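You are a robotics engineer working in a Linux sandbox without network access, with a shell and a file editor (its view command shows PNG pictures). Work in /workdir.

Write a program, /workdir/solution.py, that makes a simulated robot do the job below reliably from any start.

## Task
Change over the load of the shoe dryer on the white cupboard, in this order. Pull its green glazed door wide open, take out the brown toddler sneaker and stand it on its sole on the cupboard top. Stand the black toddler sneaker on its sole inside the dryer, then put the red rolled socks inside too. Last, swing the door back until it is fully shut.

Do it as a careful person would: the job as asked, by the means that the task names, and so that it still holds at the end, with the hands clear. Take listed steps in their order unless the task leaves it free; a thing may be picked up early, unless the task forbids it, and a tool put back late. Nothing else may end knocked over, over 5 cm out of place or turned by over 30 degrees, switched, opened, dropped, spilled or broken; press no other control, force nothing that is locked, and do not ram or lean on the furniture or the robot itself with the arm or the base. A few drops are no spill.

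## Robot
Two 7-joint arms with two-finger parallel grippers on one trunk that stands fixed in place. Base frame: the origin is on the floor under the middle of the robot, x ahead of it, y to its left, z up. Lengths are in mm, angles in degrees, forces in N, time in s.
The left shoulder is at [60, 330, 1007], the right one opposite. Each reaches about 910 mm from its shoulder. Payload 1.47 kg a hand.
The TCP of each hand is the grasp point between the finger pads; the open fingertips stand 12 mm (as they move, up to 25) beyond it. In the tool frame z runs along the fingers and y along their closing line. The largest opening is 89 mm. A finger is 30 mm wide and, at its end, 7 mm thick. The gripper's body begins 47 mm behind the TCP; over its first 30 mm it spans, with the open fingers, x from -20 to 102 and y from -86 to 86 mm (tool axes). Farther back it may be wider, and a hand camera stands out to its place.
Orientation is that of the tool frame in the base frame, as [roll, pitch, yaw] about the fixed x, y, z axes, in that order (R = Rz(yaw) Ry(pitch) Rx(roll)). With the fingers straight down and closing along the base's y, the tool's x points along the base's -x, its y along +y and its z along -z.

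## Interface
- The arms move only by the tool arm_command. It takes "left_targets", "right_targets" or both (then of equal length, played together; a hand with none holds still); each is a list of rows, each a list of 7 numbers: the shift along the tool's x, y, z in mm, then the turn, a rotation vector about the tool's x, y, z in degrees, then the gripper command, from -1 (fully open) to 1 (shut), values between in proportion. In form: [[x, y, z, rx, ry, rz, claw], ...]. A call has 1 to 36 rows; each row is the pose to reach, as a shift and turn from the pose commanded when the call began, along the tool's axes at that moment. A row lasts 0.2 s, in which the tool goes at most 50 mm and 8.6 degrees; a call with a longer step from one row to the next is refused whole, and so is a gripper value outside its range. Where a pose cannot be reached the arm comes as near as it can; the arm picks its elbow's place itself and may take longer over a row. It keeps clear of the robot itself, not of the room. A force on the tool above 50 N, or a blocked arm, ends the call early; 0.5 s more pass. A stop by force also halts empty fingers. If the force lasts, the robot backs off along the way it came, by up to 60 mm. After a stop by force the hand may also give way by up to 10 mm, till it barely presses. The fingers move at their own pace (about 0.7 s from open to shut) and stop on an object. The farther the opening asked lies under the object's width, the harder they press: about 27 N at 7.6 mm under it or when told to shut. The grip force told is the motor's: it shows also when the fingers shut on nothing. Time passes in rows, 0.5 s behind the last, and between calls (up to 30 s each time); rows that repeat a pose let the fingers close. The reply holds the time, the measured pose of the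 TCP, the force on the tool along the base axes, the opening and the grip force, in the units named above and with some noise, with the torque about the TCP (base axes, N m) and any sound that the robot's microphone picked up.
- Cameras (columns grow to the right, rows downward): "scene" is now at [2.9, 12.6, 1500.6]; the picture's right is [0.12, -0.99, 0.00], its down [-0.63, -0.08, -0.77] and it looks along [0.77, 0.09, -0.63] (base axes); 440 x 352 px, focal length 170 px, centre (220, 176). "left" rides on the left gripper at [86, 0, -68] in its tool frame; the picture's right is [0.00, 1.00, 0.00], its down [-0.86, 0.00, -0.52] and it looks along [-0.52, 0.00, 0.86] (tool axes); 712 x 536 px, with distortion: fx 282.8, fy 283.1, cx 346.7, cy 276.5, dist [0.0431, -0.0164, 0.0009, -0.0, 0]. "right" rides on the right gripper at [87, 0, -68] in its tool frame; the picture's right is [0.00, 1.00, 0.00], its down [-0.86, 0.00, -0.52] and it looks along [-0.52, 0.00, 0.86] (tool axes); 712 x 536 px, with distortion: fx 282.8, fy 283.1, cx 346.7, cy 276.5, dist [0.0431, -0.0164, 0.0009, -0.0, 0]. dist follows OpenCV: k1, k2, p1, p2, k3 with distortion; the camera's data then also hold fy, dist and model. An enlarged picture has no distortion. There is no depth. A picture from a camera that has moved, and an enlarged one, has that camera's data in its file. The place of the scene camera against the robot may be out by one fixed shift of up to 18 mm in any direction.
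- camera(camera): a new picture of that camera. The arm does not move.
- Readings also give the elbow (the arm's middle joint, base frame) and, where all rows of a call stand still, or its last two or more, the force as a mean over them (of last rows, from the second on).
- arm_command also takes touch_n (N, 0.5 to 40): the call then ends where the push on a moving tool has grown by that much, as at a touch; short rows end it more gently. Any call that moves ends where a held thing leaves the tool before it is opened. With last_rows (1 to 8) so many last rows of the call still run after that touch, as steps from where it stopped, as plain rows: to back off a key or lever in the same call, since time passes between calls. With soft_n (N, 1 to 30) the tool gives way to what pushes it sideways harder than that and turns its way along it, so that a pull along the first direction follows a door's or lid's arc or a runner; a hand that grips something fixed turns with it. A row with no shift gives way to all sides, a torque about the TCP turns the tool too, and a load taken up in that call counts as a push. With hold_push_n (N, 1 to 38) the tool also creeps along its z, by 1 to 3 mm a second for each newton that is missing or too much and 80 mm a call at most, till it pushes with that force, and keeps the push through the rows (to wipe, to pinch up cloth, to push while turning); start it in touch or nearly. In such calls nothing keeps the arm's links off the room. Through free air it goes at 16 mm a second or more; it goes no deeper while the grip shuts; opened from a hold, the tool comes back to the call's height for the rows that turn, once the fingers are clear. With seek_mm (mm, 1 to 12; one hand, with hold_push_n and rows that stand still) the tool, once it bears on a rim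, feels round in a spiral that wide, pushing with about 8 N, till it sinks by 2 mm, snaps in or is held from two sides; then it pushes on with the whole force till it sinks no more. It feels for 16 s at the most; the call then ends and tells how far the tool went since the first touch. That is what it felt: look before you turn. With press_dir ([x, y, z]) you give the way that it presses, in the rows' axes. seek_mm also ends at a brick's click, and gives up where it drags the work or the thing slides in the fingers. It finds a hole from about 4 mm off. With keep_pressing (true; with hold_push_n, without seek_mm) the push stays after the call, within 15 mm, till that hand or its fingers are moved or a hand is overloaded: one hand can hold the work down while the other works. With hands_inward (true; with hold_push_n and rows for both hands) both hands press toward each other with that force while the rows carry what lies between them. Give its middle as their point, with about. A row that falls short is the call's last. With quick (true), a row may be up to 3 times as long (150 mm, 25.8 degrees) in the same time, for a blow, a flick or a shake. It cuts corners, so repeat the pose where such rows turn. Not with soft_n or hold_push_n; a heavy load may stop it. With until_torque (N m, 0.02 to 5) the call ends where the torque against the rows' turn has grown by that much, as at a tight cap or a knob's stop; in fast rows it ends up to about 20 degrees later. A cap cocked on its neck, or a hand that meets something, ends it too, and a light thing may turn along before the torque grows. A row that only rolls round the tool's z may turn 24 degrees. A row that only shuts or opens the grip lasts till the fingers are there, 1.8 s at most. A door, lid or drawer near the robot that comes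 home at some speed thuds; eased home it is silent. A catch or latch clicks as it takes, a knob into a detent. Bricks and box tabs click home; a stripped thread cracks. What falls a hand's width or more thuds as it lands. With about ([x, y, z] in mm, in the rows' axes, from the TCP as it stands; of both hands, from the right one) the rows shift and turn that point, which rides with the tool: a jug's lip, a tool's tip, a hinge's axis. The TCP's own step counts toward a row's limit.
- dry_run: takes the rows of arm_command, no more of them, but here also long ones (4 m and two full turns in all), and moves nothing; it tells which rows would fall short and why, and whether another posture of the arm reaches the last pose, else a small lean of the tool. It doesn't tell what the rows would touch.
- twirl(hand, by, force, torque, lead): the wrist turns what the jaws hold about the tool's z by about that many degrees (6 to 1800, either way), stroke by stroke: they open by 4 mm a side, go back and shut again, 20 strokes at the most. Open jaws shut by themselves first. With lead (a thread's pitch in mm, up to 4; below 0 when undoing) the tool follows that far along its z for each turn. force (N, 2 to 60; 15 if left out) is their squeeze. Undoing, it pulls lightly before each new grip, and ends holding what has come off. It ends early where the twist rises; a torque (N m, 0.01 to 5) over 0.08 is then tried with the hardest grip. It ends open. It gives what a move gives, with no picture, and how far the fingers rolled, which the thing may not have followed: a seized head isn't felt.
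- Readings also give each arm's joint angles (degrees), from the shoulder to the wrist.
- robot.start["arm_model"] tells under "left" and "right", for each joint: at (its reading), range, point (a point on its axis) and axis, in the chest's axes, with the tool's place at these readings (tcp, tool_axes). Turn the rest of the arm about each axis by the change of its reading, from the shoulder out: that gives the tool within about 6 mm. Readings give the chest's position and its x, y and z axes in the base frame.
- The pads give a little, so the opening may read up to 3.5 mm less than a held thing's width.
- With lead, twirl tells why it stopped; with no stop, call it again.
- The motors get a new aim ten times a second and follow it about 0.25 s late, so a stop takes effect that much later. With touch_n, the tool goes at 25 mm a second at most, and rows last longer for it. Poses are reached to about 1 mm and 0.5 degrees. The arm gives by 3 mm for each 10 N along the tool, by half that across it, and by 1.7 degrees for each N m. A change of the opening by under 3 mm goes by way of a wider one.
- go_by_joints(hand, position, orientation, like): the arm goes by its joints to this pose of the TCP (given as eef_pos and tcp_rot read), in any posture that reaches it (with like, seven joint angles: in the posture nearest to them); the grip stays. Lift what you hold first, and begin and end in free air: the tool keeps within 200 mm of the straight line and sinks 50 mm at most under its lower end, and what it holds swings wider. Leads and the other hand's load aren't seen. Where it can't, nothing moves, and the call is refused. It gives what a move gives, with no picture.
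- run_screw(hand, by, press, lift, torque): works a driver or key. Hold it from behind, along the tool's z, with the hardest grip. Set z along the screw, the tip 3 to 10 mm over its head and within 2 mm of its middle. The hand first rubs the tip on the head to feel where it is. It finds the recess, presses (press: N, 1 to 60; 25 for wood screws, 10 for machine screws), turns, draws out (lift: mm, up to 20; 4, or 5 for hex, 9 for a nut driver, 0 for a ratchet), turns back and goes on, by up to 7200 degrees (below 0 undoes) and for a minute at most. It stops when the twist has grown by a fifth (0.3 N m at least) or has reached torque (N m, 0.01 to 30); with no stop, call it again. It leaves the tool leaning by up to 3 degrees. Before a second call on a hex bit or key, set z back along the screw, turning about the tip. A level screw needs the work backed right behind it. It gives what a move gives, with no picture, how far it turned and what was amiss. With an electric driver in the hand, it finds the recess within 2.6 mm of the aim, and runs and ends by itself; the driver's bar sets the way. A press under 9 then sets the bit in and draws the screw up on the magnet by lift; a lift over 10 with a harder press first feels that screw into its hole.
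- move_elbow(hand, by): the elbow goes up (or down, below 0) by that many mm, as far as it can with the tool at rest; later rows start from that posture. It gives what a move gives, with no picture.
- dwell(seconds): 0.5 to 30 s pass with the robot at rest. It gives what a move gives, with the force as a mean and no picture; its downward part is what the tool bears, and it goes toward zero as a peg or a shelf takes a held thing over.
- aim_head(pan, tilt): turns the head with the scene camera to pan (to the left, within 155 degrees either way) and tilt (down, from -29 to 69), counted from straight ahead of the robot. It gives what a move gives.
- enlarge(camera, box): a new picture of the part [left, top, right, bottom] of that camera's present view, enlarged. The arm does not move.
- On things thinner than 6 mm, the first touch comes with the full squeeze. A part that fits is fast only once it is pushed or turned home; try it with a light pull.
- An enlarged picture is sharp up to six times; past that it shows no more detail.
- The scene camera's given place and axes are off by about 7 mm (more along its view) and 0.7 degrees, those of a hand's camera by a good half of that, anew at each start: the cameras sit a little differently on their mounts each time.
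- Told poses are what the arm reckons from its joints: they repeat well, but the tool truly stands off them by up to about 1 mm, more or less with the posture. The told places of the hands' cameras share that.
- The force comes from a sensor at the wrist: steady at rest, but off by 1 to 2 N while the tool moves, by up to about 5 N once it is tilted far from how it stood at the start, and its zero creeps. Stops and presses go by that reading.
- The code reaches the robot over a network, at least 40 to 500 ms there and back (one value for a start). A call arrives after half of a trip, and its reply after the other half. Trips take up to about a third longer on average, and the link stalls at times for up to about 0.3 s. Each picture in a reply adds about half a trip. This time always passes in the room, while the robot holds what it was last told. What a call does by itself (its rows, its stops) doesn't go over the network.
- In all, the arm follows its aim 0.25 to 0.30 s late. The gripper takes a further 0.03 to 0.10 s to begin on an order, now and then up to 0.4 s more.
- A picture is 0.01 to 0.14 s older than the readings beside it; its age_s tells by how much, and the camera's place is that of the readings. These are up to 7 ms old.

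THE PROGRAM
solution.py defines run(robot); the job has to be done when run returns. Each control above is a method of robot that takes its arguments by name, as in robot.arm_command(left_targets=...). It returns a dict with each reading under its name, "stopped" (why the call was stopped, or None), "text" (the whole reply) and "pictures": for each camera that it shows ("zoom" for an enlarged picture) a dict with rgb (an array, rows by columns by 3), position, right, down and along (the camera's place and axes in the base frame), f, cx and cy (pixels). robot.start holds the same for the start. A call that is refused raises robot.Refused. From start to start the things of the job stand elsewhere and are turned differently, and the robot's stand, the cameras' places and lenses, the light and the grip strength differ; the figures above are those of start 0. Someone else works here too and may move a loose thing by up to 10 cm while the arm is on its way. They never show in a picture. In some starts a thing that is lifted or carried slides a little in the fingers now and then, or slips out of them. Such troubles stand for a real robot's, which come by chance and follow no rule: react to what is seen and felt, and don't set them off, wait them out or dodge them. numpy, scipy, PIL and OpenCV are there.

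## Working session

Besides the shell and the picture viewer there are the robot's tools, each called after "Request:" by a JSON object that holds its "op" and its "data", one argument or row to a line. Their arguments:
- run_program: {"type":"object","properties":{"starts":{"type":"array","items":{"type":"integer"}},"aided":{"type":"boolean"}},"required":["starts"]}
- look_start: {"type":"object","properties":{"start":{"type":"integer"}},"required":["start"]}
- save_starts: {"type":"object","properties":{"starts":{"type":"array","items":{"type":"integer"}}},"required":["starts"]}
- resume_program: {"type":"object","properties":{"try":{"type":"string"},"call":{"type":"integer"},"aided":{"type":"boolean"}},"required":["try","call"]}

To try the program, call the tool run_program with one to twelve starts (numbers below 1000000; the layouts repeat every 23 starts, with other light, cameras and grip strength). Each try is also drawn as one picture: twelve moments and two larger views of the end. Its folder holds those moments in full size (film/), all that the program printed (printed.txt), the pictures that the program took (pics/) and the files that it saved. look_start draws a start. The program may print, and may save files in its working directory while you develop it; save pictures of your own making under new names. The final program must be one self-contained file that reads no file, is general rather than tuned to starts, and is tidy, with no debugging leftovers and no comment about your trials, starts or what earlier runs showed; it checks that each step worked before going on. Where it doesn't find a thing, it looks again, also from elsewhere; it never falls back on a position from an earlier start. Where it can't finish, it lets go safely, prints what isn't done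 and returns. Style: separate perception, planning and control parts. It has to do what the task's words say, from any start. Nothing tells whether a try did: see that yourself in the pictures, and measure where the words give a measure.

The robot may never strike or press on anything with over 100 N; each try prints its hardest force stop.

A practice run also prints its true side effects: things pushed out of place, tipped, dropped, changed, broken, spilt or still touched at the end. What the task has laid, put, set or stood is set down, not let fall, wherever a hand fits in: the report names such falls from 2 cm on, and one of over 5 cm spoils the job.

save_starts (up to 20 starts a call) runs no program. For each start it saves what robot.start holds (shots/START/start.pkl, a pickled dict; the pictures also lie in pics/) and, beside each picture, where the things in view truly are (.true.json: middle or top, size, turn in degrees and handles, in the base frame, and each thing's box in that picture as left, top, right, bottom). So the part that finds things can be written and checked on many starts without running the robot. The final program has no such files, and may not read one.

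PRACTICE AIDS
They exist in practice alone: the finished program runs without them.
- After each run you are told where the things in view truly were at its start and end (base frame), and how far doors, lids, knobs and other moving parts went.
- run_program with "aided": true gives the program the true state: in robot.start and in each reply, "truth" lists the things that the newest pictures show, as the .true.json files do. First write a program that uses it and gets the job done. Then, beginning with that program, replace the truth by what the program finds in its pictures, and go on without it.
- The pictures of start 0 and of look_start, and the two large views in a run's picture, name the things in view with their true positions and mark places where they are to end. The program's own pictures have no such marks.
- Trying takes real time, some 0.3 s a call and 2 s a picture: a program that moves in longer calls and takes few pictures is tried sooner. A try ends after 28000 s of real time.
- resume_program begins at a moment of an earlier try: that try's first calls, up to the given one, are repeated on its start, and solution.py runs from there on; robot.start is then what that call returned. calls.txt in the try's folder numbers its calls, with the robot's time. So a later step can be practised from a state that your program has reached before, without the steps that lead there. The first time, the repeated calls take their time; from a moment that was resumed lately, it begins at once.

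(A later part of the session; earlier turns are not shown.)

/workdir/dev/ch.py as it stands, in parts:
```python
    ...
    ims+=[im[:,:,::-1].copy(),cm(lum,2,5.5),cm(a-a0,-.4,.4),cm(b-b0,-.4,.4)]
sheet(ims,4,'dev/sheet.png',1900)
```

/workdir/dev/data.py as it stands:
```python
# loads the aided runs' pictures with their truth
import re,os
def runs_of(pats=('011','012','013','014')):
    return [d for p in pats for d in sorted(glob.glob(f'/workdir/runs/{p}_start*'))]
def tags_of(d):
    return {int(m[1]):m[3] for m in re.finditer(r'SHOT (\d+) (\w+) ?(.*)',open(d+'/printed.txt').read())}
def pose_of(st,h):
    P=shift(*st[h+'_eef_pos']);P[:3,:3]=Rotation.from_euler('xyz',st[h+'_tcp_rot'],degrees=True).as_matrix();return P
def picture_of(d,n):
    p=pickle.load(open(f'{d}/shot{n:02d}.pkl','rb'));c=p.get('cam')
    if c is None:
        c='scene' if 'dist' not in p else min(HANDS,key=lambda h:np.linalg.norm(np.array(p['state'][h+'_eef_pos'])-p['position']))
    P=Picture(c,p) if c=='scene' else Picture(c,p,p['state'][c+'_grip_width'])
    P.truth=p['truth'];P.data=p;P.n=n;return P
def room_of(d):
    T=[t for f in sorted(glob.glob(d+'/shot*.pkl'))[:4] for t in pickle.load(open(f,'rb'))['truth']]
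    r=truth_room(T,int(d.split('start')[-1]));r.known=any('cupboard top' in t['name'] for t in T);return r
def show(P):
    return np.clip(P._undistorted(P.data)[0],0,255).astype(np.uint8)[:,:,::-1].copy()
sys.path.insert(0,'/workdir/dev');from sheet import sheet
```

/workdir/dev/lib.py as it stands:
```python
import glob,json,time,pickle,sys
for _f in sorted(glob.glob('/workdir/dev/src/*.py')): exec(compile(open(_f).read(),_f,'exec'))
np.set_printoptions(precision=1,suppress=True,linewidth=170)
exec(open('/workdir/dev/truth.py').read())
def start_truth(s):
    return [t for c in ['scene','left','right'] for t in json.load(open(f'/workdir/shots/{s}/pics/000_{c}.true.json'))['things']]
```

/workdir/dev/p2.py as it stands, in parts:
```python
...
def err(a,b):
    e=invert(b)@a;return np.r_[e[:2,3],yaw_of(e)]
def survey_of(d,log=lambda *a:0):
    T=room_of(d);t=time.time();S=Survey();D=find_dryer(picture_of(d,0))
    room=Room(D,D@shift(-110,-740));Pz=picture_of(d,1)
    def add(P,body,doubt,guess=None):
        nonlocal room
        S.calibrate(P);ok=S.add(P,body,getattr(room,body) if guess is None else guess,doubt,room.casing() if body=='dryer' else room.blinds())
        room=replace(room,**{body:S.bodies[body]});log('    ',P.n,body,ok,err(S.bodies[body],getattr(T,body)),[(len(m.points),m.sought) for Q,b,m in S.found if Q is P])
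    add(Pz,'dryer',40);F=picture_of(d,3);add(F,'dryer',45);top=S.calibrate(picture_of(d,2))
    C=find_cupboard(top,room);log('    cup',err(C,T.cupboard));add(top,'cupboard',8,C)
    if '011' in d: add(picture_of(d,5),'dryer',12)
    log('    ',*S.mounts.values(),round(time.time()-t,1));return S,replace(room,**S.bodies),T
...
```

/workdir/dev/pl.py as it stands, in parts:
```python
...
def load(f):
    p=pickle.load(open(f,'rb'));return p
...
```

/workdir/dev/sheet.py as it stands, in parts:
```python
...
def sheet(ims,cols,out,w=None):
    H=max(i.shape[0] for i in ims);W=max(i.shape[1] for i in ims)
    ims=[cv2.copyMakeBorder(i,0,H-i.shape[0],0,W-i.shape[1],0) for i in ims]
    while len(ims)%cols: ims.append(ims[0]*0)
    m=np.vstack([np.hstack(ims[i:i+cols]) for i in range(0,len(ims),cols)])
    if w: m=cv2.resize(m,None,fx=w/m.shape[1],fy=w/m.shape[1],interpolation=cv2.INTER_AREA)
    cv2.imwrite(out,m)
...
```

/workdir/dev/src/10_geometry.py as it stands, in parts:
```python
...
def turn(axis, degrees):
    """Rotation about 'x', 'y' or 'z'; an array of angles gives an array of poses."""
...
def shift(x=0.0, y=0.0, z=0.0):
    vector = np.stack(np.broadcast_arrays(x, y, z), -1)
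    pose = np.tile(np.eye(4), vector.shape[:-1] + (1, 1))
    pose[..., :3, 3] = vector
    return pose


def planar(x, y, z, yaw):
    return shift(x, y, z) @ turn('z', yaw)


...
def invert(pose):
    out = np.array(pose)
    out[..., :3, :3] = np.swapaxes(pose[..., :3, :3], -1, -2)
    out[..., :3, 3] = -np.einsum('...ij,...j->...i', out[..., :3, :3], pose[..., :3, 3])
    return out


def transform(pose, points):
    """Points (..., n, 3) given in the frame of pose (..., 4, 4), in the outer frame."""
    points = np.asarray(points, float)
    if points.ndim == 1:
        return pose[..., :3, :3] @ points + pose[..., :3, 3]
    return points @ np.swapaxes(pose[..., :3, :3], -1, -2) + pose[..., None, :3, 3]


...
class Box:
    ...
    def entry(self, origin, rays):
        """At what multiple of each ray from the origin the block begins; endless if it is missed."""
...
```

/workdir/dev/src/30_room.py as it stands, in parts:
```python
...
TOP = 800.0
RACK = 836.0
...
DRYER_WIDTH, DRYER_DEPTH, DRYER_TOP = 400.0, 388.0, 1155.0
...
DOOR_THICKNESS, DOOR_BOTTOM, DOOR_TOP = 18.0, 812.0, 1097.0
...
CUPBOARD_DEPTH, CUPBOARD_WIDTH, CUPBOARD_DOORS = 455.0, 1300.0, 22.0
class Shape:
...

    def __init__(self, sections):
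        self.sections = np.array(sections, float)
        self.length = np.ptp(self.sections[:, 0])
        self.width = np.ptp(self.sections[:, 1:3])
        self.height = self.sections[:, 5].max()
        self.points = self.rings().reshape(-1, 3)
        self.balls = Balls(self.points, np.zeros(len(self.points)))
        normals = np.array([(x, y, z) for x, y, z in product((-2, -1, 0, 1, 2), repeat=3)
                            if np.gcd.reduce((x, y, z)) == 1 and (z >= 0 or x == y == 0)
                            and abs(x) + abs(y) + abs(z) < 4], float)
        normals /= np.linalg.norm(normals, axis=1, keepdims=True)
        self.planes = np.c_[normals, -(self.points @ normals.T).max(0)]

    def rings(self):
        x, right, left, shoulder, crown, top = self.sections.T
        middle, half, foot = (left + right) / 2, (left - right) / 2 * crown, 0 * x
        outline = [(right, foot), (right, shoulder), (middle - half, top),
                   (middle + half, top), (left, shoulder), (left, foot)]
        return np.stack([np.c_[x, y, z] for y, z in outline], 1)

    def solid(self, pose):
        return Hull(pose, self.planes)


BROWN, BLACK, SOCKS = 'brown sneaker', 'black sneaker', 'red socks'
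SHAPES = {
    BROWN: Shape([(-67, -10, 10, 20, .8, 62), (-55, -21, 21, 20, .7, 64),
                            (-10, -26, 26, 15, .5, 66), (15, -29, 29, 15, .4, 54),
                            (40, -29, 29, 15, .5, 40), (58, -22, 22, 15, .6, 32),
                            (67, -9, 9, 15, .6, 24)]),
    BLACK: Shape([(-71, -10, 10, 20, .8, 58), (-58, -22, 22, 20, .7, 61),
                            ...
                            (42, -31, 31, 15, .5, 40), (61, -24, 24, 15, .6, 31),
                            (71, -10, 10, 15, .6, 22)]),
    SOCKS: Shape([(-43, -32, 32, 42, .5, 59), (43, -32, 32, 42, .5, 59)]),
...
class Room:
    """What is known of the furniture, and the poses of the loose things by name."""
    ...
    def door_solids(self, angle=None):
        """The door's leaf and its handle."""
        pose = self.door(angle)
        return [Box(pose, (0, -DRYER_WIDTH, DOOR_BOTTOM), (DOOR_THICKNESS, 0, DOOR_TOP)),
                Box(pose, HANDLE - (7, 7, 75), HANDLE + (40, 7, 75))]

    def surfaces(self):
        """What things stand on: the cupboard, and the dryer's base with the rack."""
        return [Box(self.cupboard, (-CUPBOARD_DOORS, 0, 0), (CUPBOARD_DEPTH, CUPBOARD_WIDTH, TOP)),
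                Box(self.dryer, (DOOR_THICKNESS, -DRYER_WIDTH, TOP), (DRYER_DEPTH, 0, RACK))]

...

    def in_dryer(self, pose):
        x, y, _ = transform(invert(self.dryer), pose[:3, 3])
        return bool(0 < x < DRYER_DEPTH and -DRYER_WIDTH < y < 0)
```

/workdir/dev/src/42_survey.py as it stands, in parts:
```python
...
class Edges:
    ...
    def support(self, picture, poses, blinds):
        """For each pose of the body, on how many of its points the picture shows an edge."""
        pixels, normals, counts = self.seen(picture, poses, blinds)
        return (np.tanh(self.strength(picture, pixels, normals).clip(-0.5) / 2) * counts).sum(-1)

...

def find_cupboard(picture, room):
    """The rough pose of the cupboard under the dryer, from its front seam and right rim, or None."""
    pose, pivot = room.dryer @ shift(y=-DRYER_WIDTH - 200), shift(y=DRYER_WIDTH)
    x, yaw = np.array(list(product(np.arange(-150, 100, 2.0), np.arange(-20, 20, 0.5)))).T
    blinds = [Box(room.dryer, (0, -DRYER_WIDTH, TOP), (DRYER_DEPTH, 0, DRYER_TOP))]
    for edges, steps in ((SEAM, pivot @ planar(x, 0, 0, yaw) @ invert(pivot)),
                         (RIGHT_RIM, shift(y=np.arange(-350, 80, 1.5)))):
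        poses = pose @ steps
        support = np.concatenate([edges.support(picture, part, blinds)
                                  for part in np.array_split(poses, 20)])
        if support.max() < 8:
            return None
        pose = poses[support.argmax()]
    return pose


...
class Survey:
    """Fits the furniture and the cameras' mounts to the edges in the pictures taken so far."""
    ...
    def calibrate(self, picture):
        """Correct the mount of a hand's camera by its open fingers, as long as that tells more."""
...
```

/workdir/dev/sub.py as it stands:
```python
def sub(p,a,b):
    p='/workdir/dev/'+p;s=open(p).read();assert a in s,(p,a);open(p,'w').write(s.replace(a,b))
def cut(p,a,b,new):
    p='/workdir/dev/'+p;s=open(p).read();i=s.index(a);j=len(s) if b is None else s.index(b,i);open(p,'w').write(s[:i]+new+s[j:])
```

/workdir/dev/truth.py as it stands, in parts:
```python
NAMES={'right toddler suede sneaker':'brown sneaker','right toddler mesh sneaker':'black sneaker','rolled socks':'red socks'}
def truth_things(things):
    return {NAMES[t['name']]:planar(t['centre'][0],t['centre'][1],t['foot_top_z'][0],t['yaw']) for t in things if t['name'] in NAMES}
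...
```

```bash
cd /workdir; python3 - <<'E'
exec(open('dev/sub.py').read())
f='src/42_survey.py'
sub(f,"def find_cupboard(picture, room):","def find_cupboard(pictures, room):")
sub(f,"""np.concatenate([edges.support(picture, part, blinds)
""","""np.concatenate([sum(edges.support(picture, part, blinds) for picture in pictures)
""")
sub('p2.py',"find_cupboard(top,","find_cupboard([top,S.place(F)],")
E
cat > dev/src/44_things.py <<'E'


# ======================================================================================
# Perception: the loose things
# ======================================================================================

def ramp(values, middle, width):
    return np.clip((values - middle) / width, -1, 1)


def colour_evidence(picture, name, scale):
    """For each pixel, from -1 to 1, whether it shows the thing; scale is in pixels per mm.

    It is 0 where the pixel shows one of the other things, which may stand in front.
    """
    red, yellow = (cv2.GaussianBlur(channel, (0, 0), 1.0) for channel in (picture.red, picture.yellow))
    socks = ramp(red - yellow, 0.38, 0.12)
    brown = np.minimum(ramp(red + yellow, 0.24, 0.1), -socks)
    stripes, width = (np.ones((int(size * scale) // 2 * 2 + 1,) * 2, np.uint8) for size in (9, 100))
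    light = cv2.morphologyEx(picture.light, cv2.MORPH_CLOSE, stripes)
    around = cv2.morphologyEx(light, cv2.MORPH_CLOSE, width)
    black = np.minimum(ramp(around - light, DARK[0], DARK[1]), ramp(-red - yellow, -0.35, 0.1))
    evidence = {SOCKS: socks, BROWN: brown, BLACK: black}
    own = evidence.pop(name)
    return np.where(np.maximum(*evidence.values()) > 0, np.maximum(own, 0), own)


DARK = [0.85, 0.3]


class Sighting:
    """What one picture tells about one thing that is about at the given point."""

    def __init__(self, picture, room, name, near):
        self.picture, self.name, self.shape = picture, name, SHAPES[name]
        origin = picture.eye[:3, 3]
        depth = max((near - origin) @ picture.eye[:3, 2], 80.0)
        self.scale = picture.focal[0] / depth
        coarse = np.stack(np.meshgrid(*(np.arange(1.5, size, 4) for size in picture.size)), -1)
        rays = picture.rays(coarse)
        casing, door, surface = (np.min([solid.entry(origin, rays) for solid in solids], 0)
                                 for solids in (room.casing(), room.door_solids(), room.surfaces()))
        self.ground = origin + rays * np.minimum(surface, 1e4)[..., None]
        floor = np.minimum((RACK + 20 - origin[2]) / np.minimum(rays[..., 2], -1e-3), depth - 40)
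        hidden = np.minimum(casing, door) < floor
        plain = np.minimum(casing, surface) < door
        self.visible = picture.clear & ~self._fine(hidden)
        evidence = colour_evidence(picture, name, self.scale)
        evidence = np.where(self._fine(~plain), np.minimum(evidence, 0), evidence)
        self.evidence = np.float32(evidence * self.visible)

    def _fine(self, mask):
        grown = cv2.dilate(np.uint8(mask), np.ones((3, 3), np.uint8))
        return cv2.resize(grown, tuple(self.picture.size.tolist()), interpolation=cv2.INTER_NEAREST) > 0

    def silhouette(self, pose, margin=0):
        """The mask of the thing's coloured part, and the part of the picture that it lies in."""
        pixels = self.picture.pixels(transform(pose, self.shape.coloured))
        low = np.clip(pixels.min((0, 1)) - margin, 0, self.picture.size - 2).astype(int)
        high = np.clip(pixels.max((0, 1)) + margin + 2, low + 1, self.picture.size).astype(int)
        mask = np.zeros((high - low)[::-1], np.uint8)
        corners = np.int32((pixels - low) * 8)
        for i in range(len(corners) - 1):
            cv2.fillConvexPoly(mask, cv2.convexHull(corners[i:i + 2].reshape(-1, 2)), 1, shift=3)
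        return mask, np.s_[low[1]:high[1], low[0]:high[0]]

    def score(self, pose):
        """The evidence inside the silhouette, as an area in square mm."""
        mask, part = self.silhouette(pose)
        return float(np.vdot(self.evidence[part], mask)) / self.scale ** 2

    def judge(self, pose):
        """The share of the thing that is in view, and how well that part agrees, up to 1."""
        margin = int(15 * self.scale) + 1
        mask, part = self.silhouette(pose, margin)
        outline = self.picture.pixels(transform(pose, self.shape.coloured.reshape(-1, 3)))
        whole = cv2.contourArea(cv2.convexHull(np.float32(outline)))
        band = cv2.dilate(mask, np.ones((2 * margin + 1,) * 2, np.uint8)) - mask
        evidence = self.evidence[part]
        told = (mask * (evidence != 0)).sum()
        wrong = (mask * (evidence < 0)).sum() + (band * (evidence > 0)).sum()
        return told / whole, 1 - wrong / max(told, 1)

    def seeds(self, room):
        """Rough places of the thing, from the largest patches of its colour."""
        patches = cv2.morphologyEx(np.uint8(self.evidence > 0), cv2.MORPH_OPEN,
                                   np.ones((int(10 * self.scale) + 1,) * 2, np.uint8))
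        _, _, stats, middles = cv2.connectedComponentsWithStats(patches)
        origin, places = self.picture.eye[:3, 3], []
        for i in np.argsort(-stats[1:, cv2.CC_STAT_AREA])[:4] + 1:
            ray = self.picture.rays(middles[i])
            for level in (TOP, RACK):
                place = origin + ray * (level + 35 - origin[2]) / min(ray[2], -1e-3)
                if room.level_at(place) == level and stats[i, cv2.CC_STAT_AREA] > 500 * self.scale ** 2:
                    places.append(shift(*place[:2], level))
        return places


def climb(score, pose, steps):
    """The best pose near the given one and its score, by ever shorter shifts and turns."""
    best = score(pose)
    for step in steps:
        moves = [planar(*move) for sign in (step, -step) for move in (
            (sign, 0, 0, 0), (0, sign, 0, 0), (0, 0, 0, 1.5 * sign))]
        for _ in range(8):
            scores = [score(pose @ move) for move in moves]
            if max(scores) <= best:
                break
            pose, best = pose @ moves[np.argmax(scores)], max(scores)
    return best, pose


def fit_thing(sightings, starts):
    """The standing pose that agrees best with the sightings, searched from the starts."""
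    def score(pose):
        return sum(sighting.score(pose) for sighting in sightings)

    rough = sorted((climb(score, pose, (12, 6)) for pose in starts), key=lambda found: -found[0])
    return max((climb(score, pose, (4, 2, 1)) for _, pose in rough[:4]), key=lambda found: found[0])[1]
E
python3 - <<'E'
exec(open('dev/sub.py').read())
f='src/30_room.py'
sub(f,"""    def __init__(self, sections):
""","""    def __init__(self, sections, sole=0.0):
""")
sub(f,"        self.points = self.rings().reshape(-1, 3)\n","        self.points, self.coloured = self.rings(0.0).reshape(-1, 3), self.rings(sole)\n")
sub(f,"def rings(self):","def rings(self, bottom):")
sub(f,"crown, 0 * x\n","crown, 0 * x + bottom\n")
sub(f,"(71, -10, 10, 15, .6, 22)]),","(71, -10, 10, 15, .6, 22)], sole=13.0),")
sub(f,"    def in_dryer(self, pose):",'''    def level_at(self, point):
        """The height of the rack or of the free cupboard top under the point, or None."""
        depth, side, _ = transform(invert(self.dryer), point)
        x, y, _ = transform(invert(self.cupboard), point)
        if -DRYER_WIDTH < side < 0 and depth > DOOR_THICKNESS:
            return RACK if depth < DRYER_DEPTH else None
        return TOP if side < 0 and -CUPBOARD_DOORS < x < CUPBOARD_DEPTH and y > 0 else None

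    def in_dryer(self, pose):''')
E
cat > dev/p4.py <<'E'
# cache: calibrated mounts with the true furniture, and the pictures of things
__name__='x';exec(open('/workdir/dev/p2.py').read())
import os
def cases(d):
    f=d+'/cal.pkl'
    if not os.path.exists(f):
        S,room,T=survey_of(d)
        for n in tags_of(d):
            P=picture_of(d,n)
            if P.camera!='scene': S.calibrate(P)
        pickle.dump((S.mounts,room.dryer,room.cupboard),open(f,'wb'))
    mounts,D,C=pickle.load(open(f,'rb'));S=Survey();S.mounts=mounts
    for n,tag in tags_of(d).items():
        if tag in('top','rack','hover','near','left','lost') or n==2:
            P=S.place(picture_of(d,n))
            if P.camera=='scene': continue
            room=Room(D,C,0 if n==2 else 105);P.tag=tag
            th={NAMES[t['name']]:t for t in P.truth if t['name'] in NAMES}
            for name,t in th.items():
                Q=truth_things([t])[name];Q[2,3]=RACK if room.in_dryer(Q) else TOP
                if (t['tilt']>8 and name!=SOCKS) or (n==2 and name==BROWN): continue
                yield P,room,name,Q
E
cat > dev/p5.py <<'E'
exec(open('/workdir/dev/p4.py').read())
ims=[];R=[]
for d in runs_of(('012','013','014')):
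    for P,room,name,Q in cases(d):
        if len(sys.argv)>1 and name[:3] not in sys.argv[1]: continue
        t=time.time();s=Sighting(P,room,name,Q[:3,3]+(0,0,30));vis,ag=s.judge(Q)
        if vis<.35: continue
        seeds=s.seeds(room)
        if not seeds: F=None;e=np.full(3,99.);j=(0,0)
        else:
            F=fit_thing([s],[p@turn('z',a) for p in seeds for a in range(0,180 if name==SOCKS else 360,45)]);e=err(F,Q);j=s.judge(F)
            if name==SOCKS: e[2]=(e[2]+90)%180-90
        bad=np.abs(e/(7,4.5,8)).max()>1;R.append((name,*e,vis,*j,time.time()-t))
        if bad: print(d[-8:],P.n,P.tag,name,e,'vis %.2f ag %.2f'%(vis,ag),'fit vis %.2f ag %.2f'%j,len(seeds))
        if bad or len(R)%12==0:
            im=show(P);ev=s.evidence;c=P.pixels(Q[:3,3]+(0,0,30)).astype(int);r=int(95*s.scale);pair=[]
            for base in(im,np.uint8(np.dstack([128+ev*120]*3))):
                for pose,col in((Q,(0,255,0)),(F,(0,0,255))):
                    if pose is None: continue
                    m,part=s.silhouette(pose);cs,_=cv2.findContours(m,cv2.RETR_EXTERNAL,cv2.CHAIN_APPROX_NONE,offset=(int(part[1].start),int(part[0].start)));cv2.drawContours(base,cs,-1,col,1)
                pair.append(cv2.resize(cv2.getRectSubPix(base,(2*r,2*r),tuple(np.clip(c,0,P.size-1).astype(float))),(200,200)))
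            im=np.hstack(pair);cv2.putText(im,f'{d[-7:]} {P.n} {"BAD" if bad else ""}',(3,14),0,.5,(0,255,255),1);ims.append(im)
for name in SHAPES:
    A=np.array([r[1:] for r in R if r[0]==name])
    if len(A): print(name,len(A),'median',np.median(A[:,:3],0),'abs90',np.percentile(np.abs(A[:,:3]),90,0),'agree',np.percentile(A[:,5],[0,10,50]).round(2).tolist(),'t',A[:,6].mean().round(2))
sheet(ims[:35],5,'dev/sheet.png',2000)
E
export OMP_NUM_THREADS=1 OPENBLAS_NUM_THREADS=1; time python3 dev/p5.py | cut -c1-150
```

```text
_start10 2 top black sneaker [8.1 3.2 8. ] vis 1.02 ag 0.61 fit vis 1.03 ag 0.65 1
_start10 13 left black sneaker [-3.8 -4.9 11. ] vis 0.53 ag 0.84 fit vis 0.47 ag 0.84 1
_start10 14 hover brown sneaker [-35.7   5.6 150.5] vis 0.41 ag 0.72 fit vis 0.63 ag 0.81 1
_start10 15 near brown sneaker [ 21.2 -21.1  -7. ] vis 0.72 ag 0.75 fit vis 0.57 ag 0.82 1
_start10 17 left brown sneaker [14.3 -7.3 -2.5] vis 0.84 ag 0.80 fit vis 0.79 ag 0.81 1
_start10 17 left black sneaker [ 3.  -5.6  1.5] vis 1.02 ag 0.72 fit vis 1.02 ag 0.86 1
_start10 17 left red socks [14.1  3.8  7. ] vis 0.94 ag 0.72 fit vis 0.90 ag 0.77 1
_start10 18 hover black sneaker [ 5.  -5.2 -1.5] vis 1.02 ag 0.77 fit vis 1.02 ag 0.84 1
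_start10 18 hover red socks [ 0.3 -2.9 -9.5] vis 0.99 ag 0.69 fit vis 0.98 ag 0.71 1
_start10 19 near brown sneaker [-4.6  4.8 -4. ] vis 0.41 ag 0.85 fit vis 0.39 ag 0.89 1
_start10 19 near black sneaker [ 4.5 -5.1 -3. ] vis 1.01 ag 0.77 fit vis 1.01 ag 0.84 1
_start10 21 left black sneaker [ -33.1  -10.4 -169. ] vis 1.02 ag 0.59 fit vis 1.01 ag 0.60 3
_start10 22 hover red socks [-1.2 -5.2  7. ] vis 0.99 ag 0.78 fit vis 0.98 ag 0.78 1
_start10 23 near red socks [-1.3 -6.2  5.5] vis 0.98 ag 0.76 fit vis 0.98 ag 0.77 1
_start10 25 left black sneaker [ 0.9 -5.5 14. ] vis 1.01 ag 0.64 fit vis 1.00 ag 0.74 2
_start10 25 left red socks [-7.8 -5.4  9. ] vis 0.95 ag 0.78 fit vis 0.87 ag 0.83 1
_start10 26 rack red socks [ 0.2 -3.4 -9. ] vis 0.95 ag 0.70 fit vis 0.95 ag 0.73 1
_start12 2 top red socks [ 0.6 -4.8  0. ] vis 0.98 ag 0.79 fit vis 0.93 ag 0.83 1
_start12 9 rack red socks [ -0.2 -31.3  66. ] vis 0.89 ag 0.71 fit vis 0.67 ag 0.76 1
_start12 10 hover red socks [-9.6 14.5  0. ] vis 0.36 ag 0.90 fit vis 0.29 ag 1.00 1
_start12 11 near brown sneaker [ 9.4 -1.  -0. ] vis 0.81 ag 0.88 fit vis 0.71 ag 0.91 1
_start12 13 lost red socks [  5.4 -18.2   6. ] vis 0.96 ag 0.66 fit vis 0.96 ag 0.69 1
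_start12 15 lost red socks [ 2.8 -6.  -4.5] vis 0.98 ag 0.78 fit vis 0.93 ag 0.83 2
_start12 16 rack red socks [ -0.4 -30.3  64.5] vis 0.91 ag 0.71 fit vis 0.70 ag 0.75 1
_start12 17 top red socks [ 3.8 -6.8 -3. ] vis 0.98 ag 0.79 fit vis 0.93 ag 0.83 2
_start13 2 top black sneaker [8.7 3.4 6. ] vis 1.03 ag 0.63 fit vis 1.03 ag 0.68 1
_start13 2 top red socks [ -3.2 -11.  -30. ] vis 0.98 ag 0.66 fit vis 0.98 ag 0.67 1
_start13 13 left black sneaker [-38.5  -9.3 174. ] vis 0.53 ag 0.57 fit vis 0.38 ag 0.67 2
_start13 13 left red socks [-3.9 -1.  13.5] vis 0.97 ag 0.69 fit vis 0.98 ag 0.72 1
_start13 14 hover red socks [10.8 -2.5  1.5] vis 0.51 ag 0.74 fit vis 0.43 ag 0.85 1
_start13 15 near red socks [13.2 -2.9  0. ] vis 0.57 ag 0.83 fit vis 0.54 ag 0.89 1
_start13 17 left black sneaker [ 9. -5. -0.] vis 1.02 ag 0.58 fit vis 1.02 ag 0.71 4
_start13 18 hover brown sneaker [ -2.4  -1.9 174. ] vis 0.54 ag 0.92 fit vis 0.48 ag 0.93 1
_start13 21 left black sneaker [  0.4 -11.2   3. ] vis 1.01 ag 0.64 fit vis 1.01 ag 0.83 4
_start13 22 rack red socks [-7.4 -3.9  7. ] vis 0.95 ag 0.76 fit vis 0.95 ag 0.77 1
_start13 23 top brown sneaker [ -12.    -4.6 -174. ] vis 1.00 ag 0.77 fit vis 1.00 ag 0.80 2
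_start13 23 top black sneaker [  1.3 -23.3 138. ] vis 0.37 ag 0.73 fit vis 0.33 ag 0.89 1
2_start5 2 top red socks [-4.3 -4.6 -5.5] vis 0.99 ag 0.72 fit vis 0.96 ag 0.74 1
2_start5 9 rack red socks [-13.8   0.9  -4. ] vis 0.43 ag 0.76 fit vis 0.37 ag 0.84 1
2_start5 13 left black sneaker [-2.  -9.8  2.5] vis 0.41 ag 0.46 fit vis 0.29 ag 0.80 2
2_start5 14 hover brown sneaker [-11.5  -1.8 164. ] vis 0.98 ag 0.78 fit vis 0.98 ag 0.74 1
2_start5 14 hover red socks [ -8.3 -13.9  23. ] vis 0.38 ag 0.70 fit vis 0.33 ag 0.85 1
2_start5 15 near red socks [-2.5  7.2 -7. ] vis 0.36 ag 0.90 fit vis 0.32 ag 0.94 1
2_start5 17 left black sneaker [13.6 -3.7 -0.5] vis 1.02 ag 0.54 fit vis 1.01 ag 0.65 4
2_start5 18 hover red socks [-2.9 -7.2  2. ] vis 0.95 ag 0.77 fit vis 0.91 ag 0.80 1
2_start5 19 near red socks [-4.2 -5.5 -7. ] vis 0.94 ag 0.75 fit vis 0.90 ag 0.78 1
2_start5 21 left black sneaker [ 1.9 -4.8  7. ] vis 1.01 ag 0.63 fit vis 1.01 ag 0.74 2
2_start5 21 left red socks [-8.6 -3.7  6. ] vis 0.94 ag 0.77 fit vis 0.87 ag 0.80 1
2_start5 22 rack black sneaker [ 6.  -7.7 -2. ] vis 1.02 ag 0.59 fit vis 1.02 ag 0.66 2
2_start5 22 rack red socks [  4.7  -3.5 -13.5] vis 0.96 ag 0.67 fit vis 0.97 ag 0.70 1
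2_start5 23 top brown sneaker [ 2.7 -4.9 -4. ] vis 1.01 ag 0.75 fit vis 1.01 ag 0.76 1
2_start7 2 top black sneaker [-10.8   6.3 168. ] vis 1.02 ag 0.64 fit vis 1.02 ag 0.62 1
2_start7 2 top red socks [ -0.8 -12.1  -1.5] vis 0.98 ag 0.70 fit vis 0.97 ag 0.71 1
2_start7 11 near brown sneaker [ 8.2  1.2 -0. ] vis 0.97 ag 0.83 fit vis 0.92 ag 0.86 1
2_start7 13 left black sneaker [-13.7  -0.6 156. ] vis 1.02 ag 0.72 fit vis 1.02 ag 0.70 1
2_start7 13 left red socks [ 3.2 -0.3 16.5] vis 0.96 ag 0.67 fit vis 0.93 ag 0.72 1
2_start7 14 hover brown sneaker [-6.3  5.2 -5. ] vis 0.86 ag 0.77 fit vis 0.80 ag 0.86 1
2_start7 15 near brown sneaker [   0.6    0.1 -173. ] vis 0.64 ag 0.79 fit vis 0.42 ag 0.92 1
2_start7 17 left black sneaker [ -6.4   4.9 178. ] vis 1.02 ag 0.55 fit vis 1.01 ag 0.53 2
2_start7 18 hover red socks [-3.8 -7.9  3. ] vis 0.97 ag 0.78 fit vis 0.90 ag 0.83 1
2_start7 19 near brown sneaker [ 0.8  2.7 -8. ] vis 0.91 ag 0.77 fit vis 0.88 ag 0.77 1
2_start7 19 near red socks [ 2.8 -8.   0. ] vis 0.91 ag 0.82 fit vis 0.89 ag 0.85 1
2_start7 21 left black sneaker [-18.4   2.6 151. ] vis 0.93 ag 0.61 fit vis 0.94 ag 0.59 2
2_start7 21 left red socks [-5.3 -6.4 -6.5] vis 0.94 ag 0.75 fit vis 0.89 ag 0.81 1
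2_start7 22 rack brown sneaker [-17.6   2.8 -12.5] vis 0.54 ag 0.54 fit vis 0.41 ag 0.48 2
2_start7 22 rack red socks [  0.1 -10.3  -2. ] vis 0.98 ag 0.71 fit vis 0.94 ag 0.76 1
2_start7 23 top brown sneaker [ -12.8    2.1 -168.5] vis 0.94 ag 0.80 fit vis 0.91 ag 0.88 1
2_start8 2 top black sneaker [-1.1  1.4  9.5] vis 0.94 ag 0.70 fit vis 0.93 ag 0.72 1
2_start8 2 top red socks [  2.  -16.3   7. ] vis 0.99 ag 0.70 fit vis 0.98 ag 0.71 1
2_start8 11 near brown sneaker [ 8.6  1.3 -0. ] vis 0.97 ag 0.82 fit vis 0.92 ag 0.84 1
2_start8 13 left black sneaker [-18.4  -8.  107. ] vis 0.92 ag 0.66 fit vis 0.79 ag 0.70 1
2_start8 13 left red socks [ 7.2  3.1 -3.5] vis 0.79 ag 0.76 fit vis 0.76 ag 0.81 1
2_start8 14 hover red socks [ -2.7 -10.7  -0.5] vis 0.99 ag 0.75 fit vis 0.93 ag 0.85 1
2_start8 15 near red socks [  1.7 -10.5   1. ] vis 0.87 ag 0.80 fit vis 0.83 ag 0.91 1
2_start8 17 left brown sneaker [  -2.2    3.6 -174.5] vis 0.61 ag 0.85 fit vis 0.48 ag 0.96 1
2_start8 18 hover black sneaker [ -12.6    0.  -177. ] vis 1.02 ag 0.66 fit vis 1.02 ag 0.64 2
2_start8 22 lost brown sneaker [-2.4  5.   4. ] vis 0.94 ag 0.73 fit vis 0.89 ag 0.83 2
2_start8 22 lost black sneaker [ -12.4   -3.1 -171.5] vis 1.02 ag 0.56 fit vis 1.03 ag 0.51 2
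2_start8 22 lost red socks [ -0.7 -10.6  -2. ] vis 0.99 ag 0.70 fit vis 0.99 ag 0.70 1
2_start8 23 hover black sneaker [ -12.8    0.6 -176. ] vis 1.02 ag 0.66 fit vis 1.02 ag 0.64 1
2_start8 27 hover brown sneaker [-5.7 -1.4 10. ] vis 0.91 ag 0.74 fit vis 0.91 ag 0.79 1
2_start8 27 hover red socks [-3.3 -6.9 -3.5] vis 0.98 ag 0.79 fit vis 0.91 ag 0.84 1
2_start8 28 near brown sneaker [-5.5  0.9 10. ] vis 0.82 ag 0.85 fit vis 0.77 ag 0.90 1
2_start8 28 near red socks [-4.7 -7.6 -5. ] vis 0.98 ag 0.77 fit vis 0.89 ag 0.83 1
2_start8 30 left black sneaker [-6.8  8.1  2.5] vis 1.01 ag 0.68 fit vis 1.01 ag 0.79 2
2_start8 30 left red socks [-5.4 -6.7  7.5] vis 0.95 ag 0.78 fit vis 0.89 ag 0.83 1
2_start8 31 rack brown sneaker [-10.1  12.3 -17. ] vis 0.54 ag 0.56 fit vis 0.47 ag 0.58 1
2_start8 31 rack black sneaker [-13.4   0.9   7. ] vis 1.01 ag 0.64 fit vis 1.00 ag 0.70 2
2_start8 32 top brown sneaker [-3.7  4.7  4. ] vis 0.94 ag 0.73 fit vis 0.89 ag 0.82 1
brown sneaker 48 median [-1.   1.2 -0. ] abs90 [ 12.3   5.1 165.3] agree [0.48, 0.74, 0.82] t 0.08
black sneaker 48 median [2. 0. 3.] abs90 [ 13.6   8.5 169.8] agree [0.51, 0.63, 0.74] t 0.1
red socks 46 median [-0.8 -5.3  0. ] abs90 [ 9.1 14.2 15. ] agree [0.67, 0.7, 0.8] t 0.05
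real	0m40.961s
user	0m41.063s
sys	0m0.874s
```

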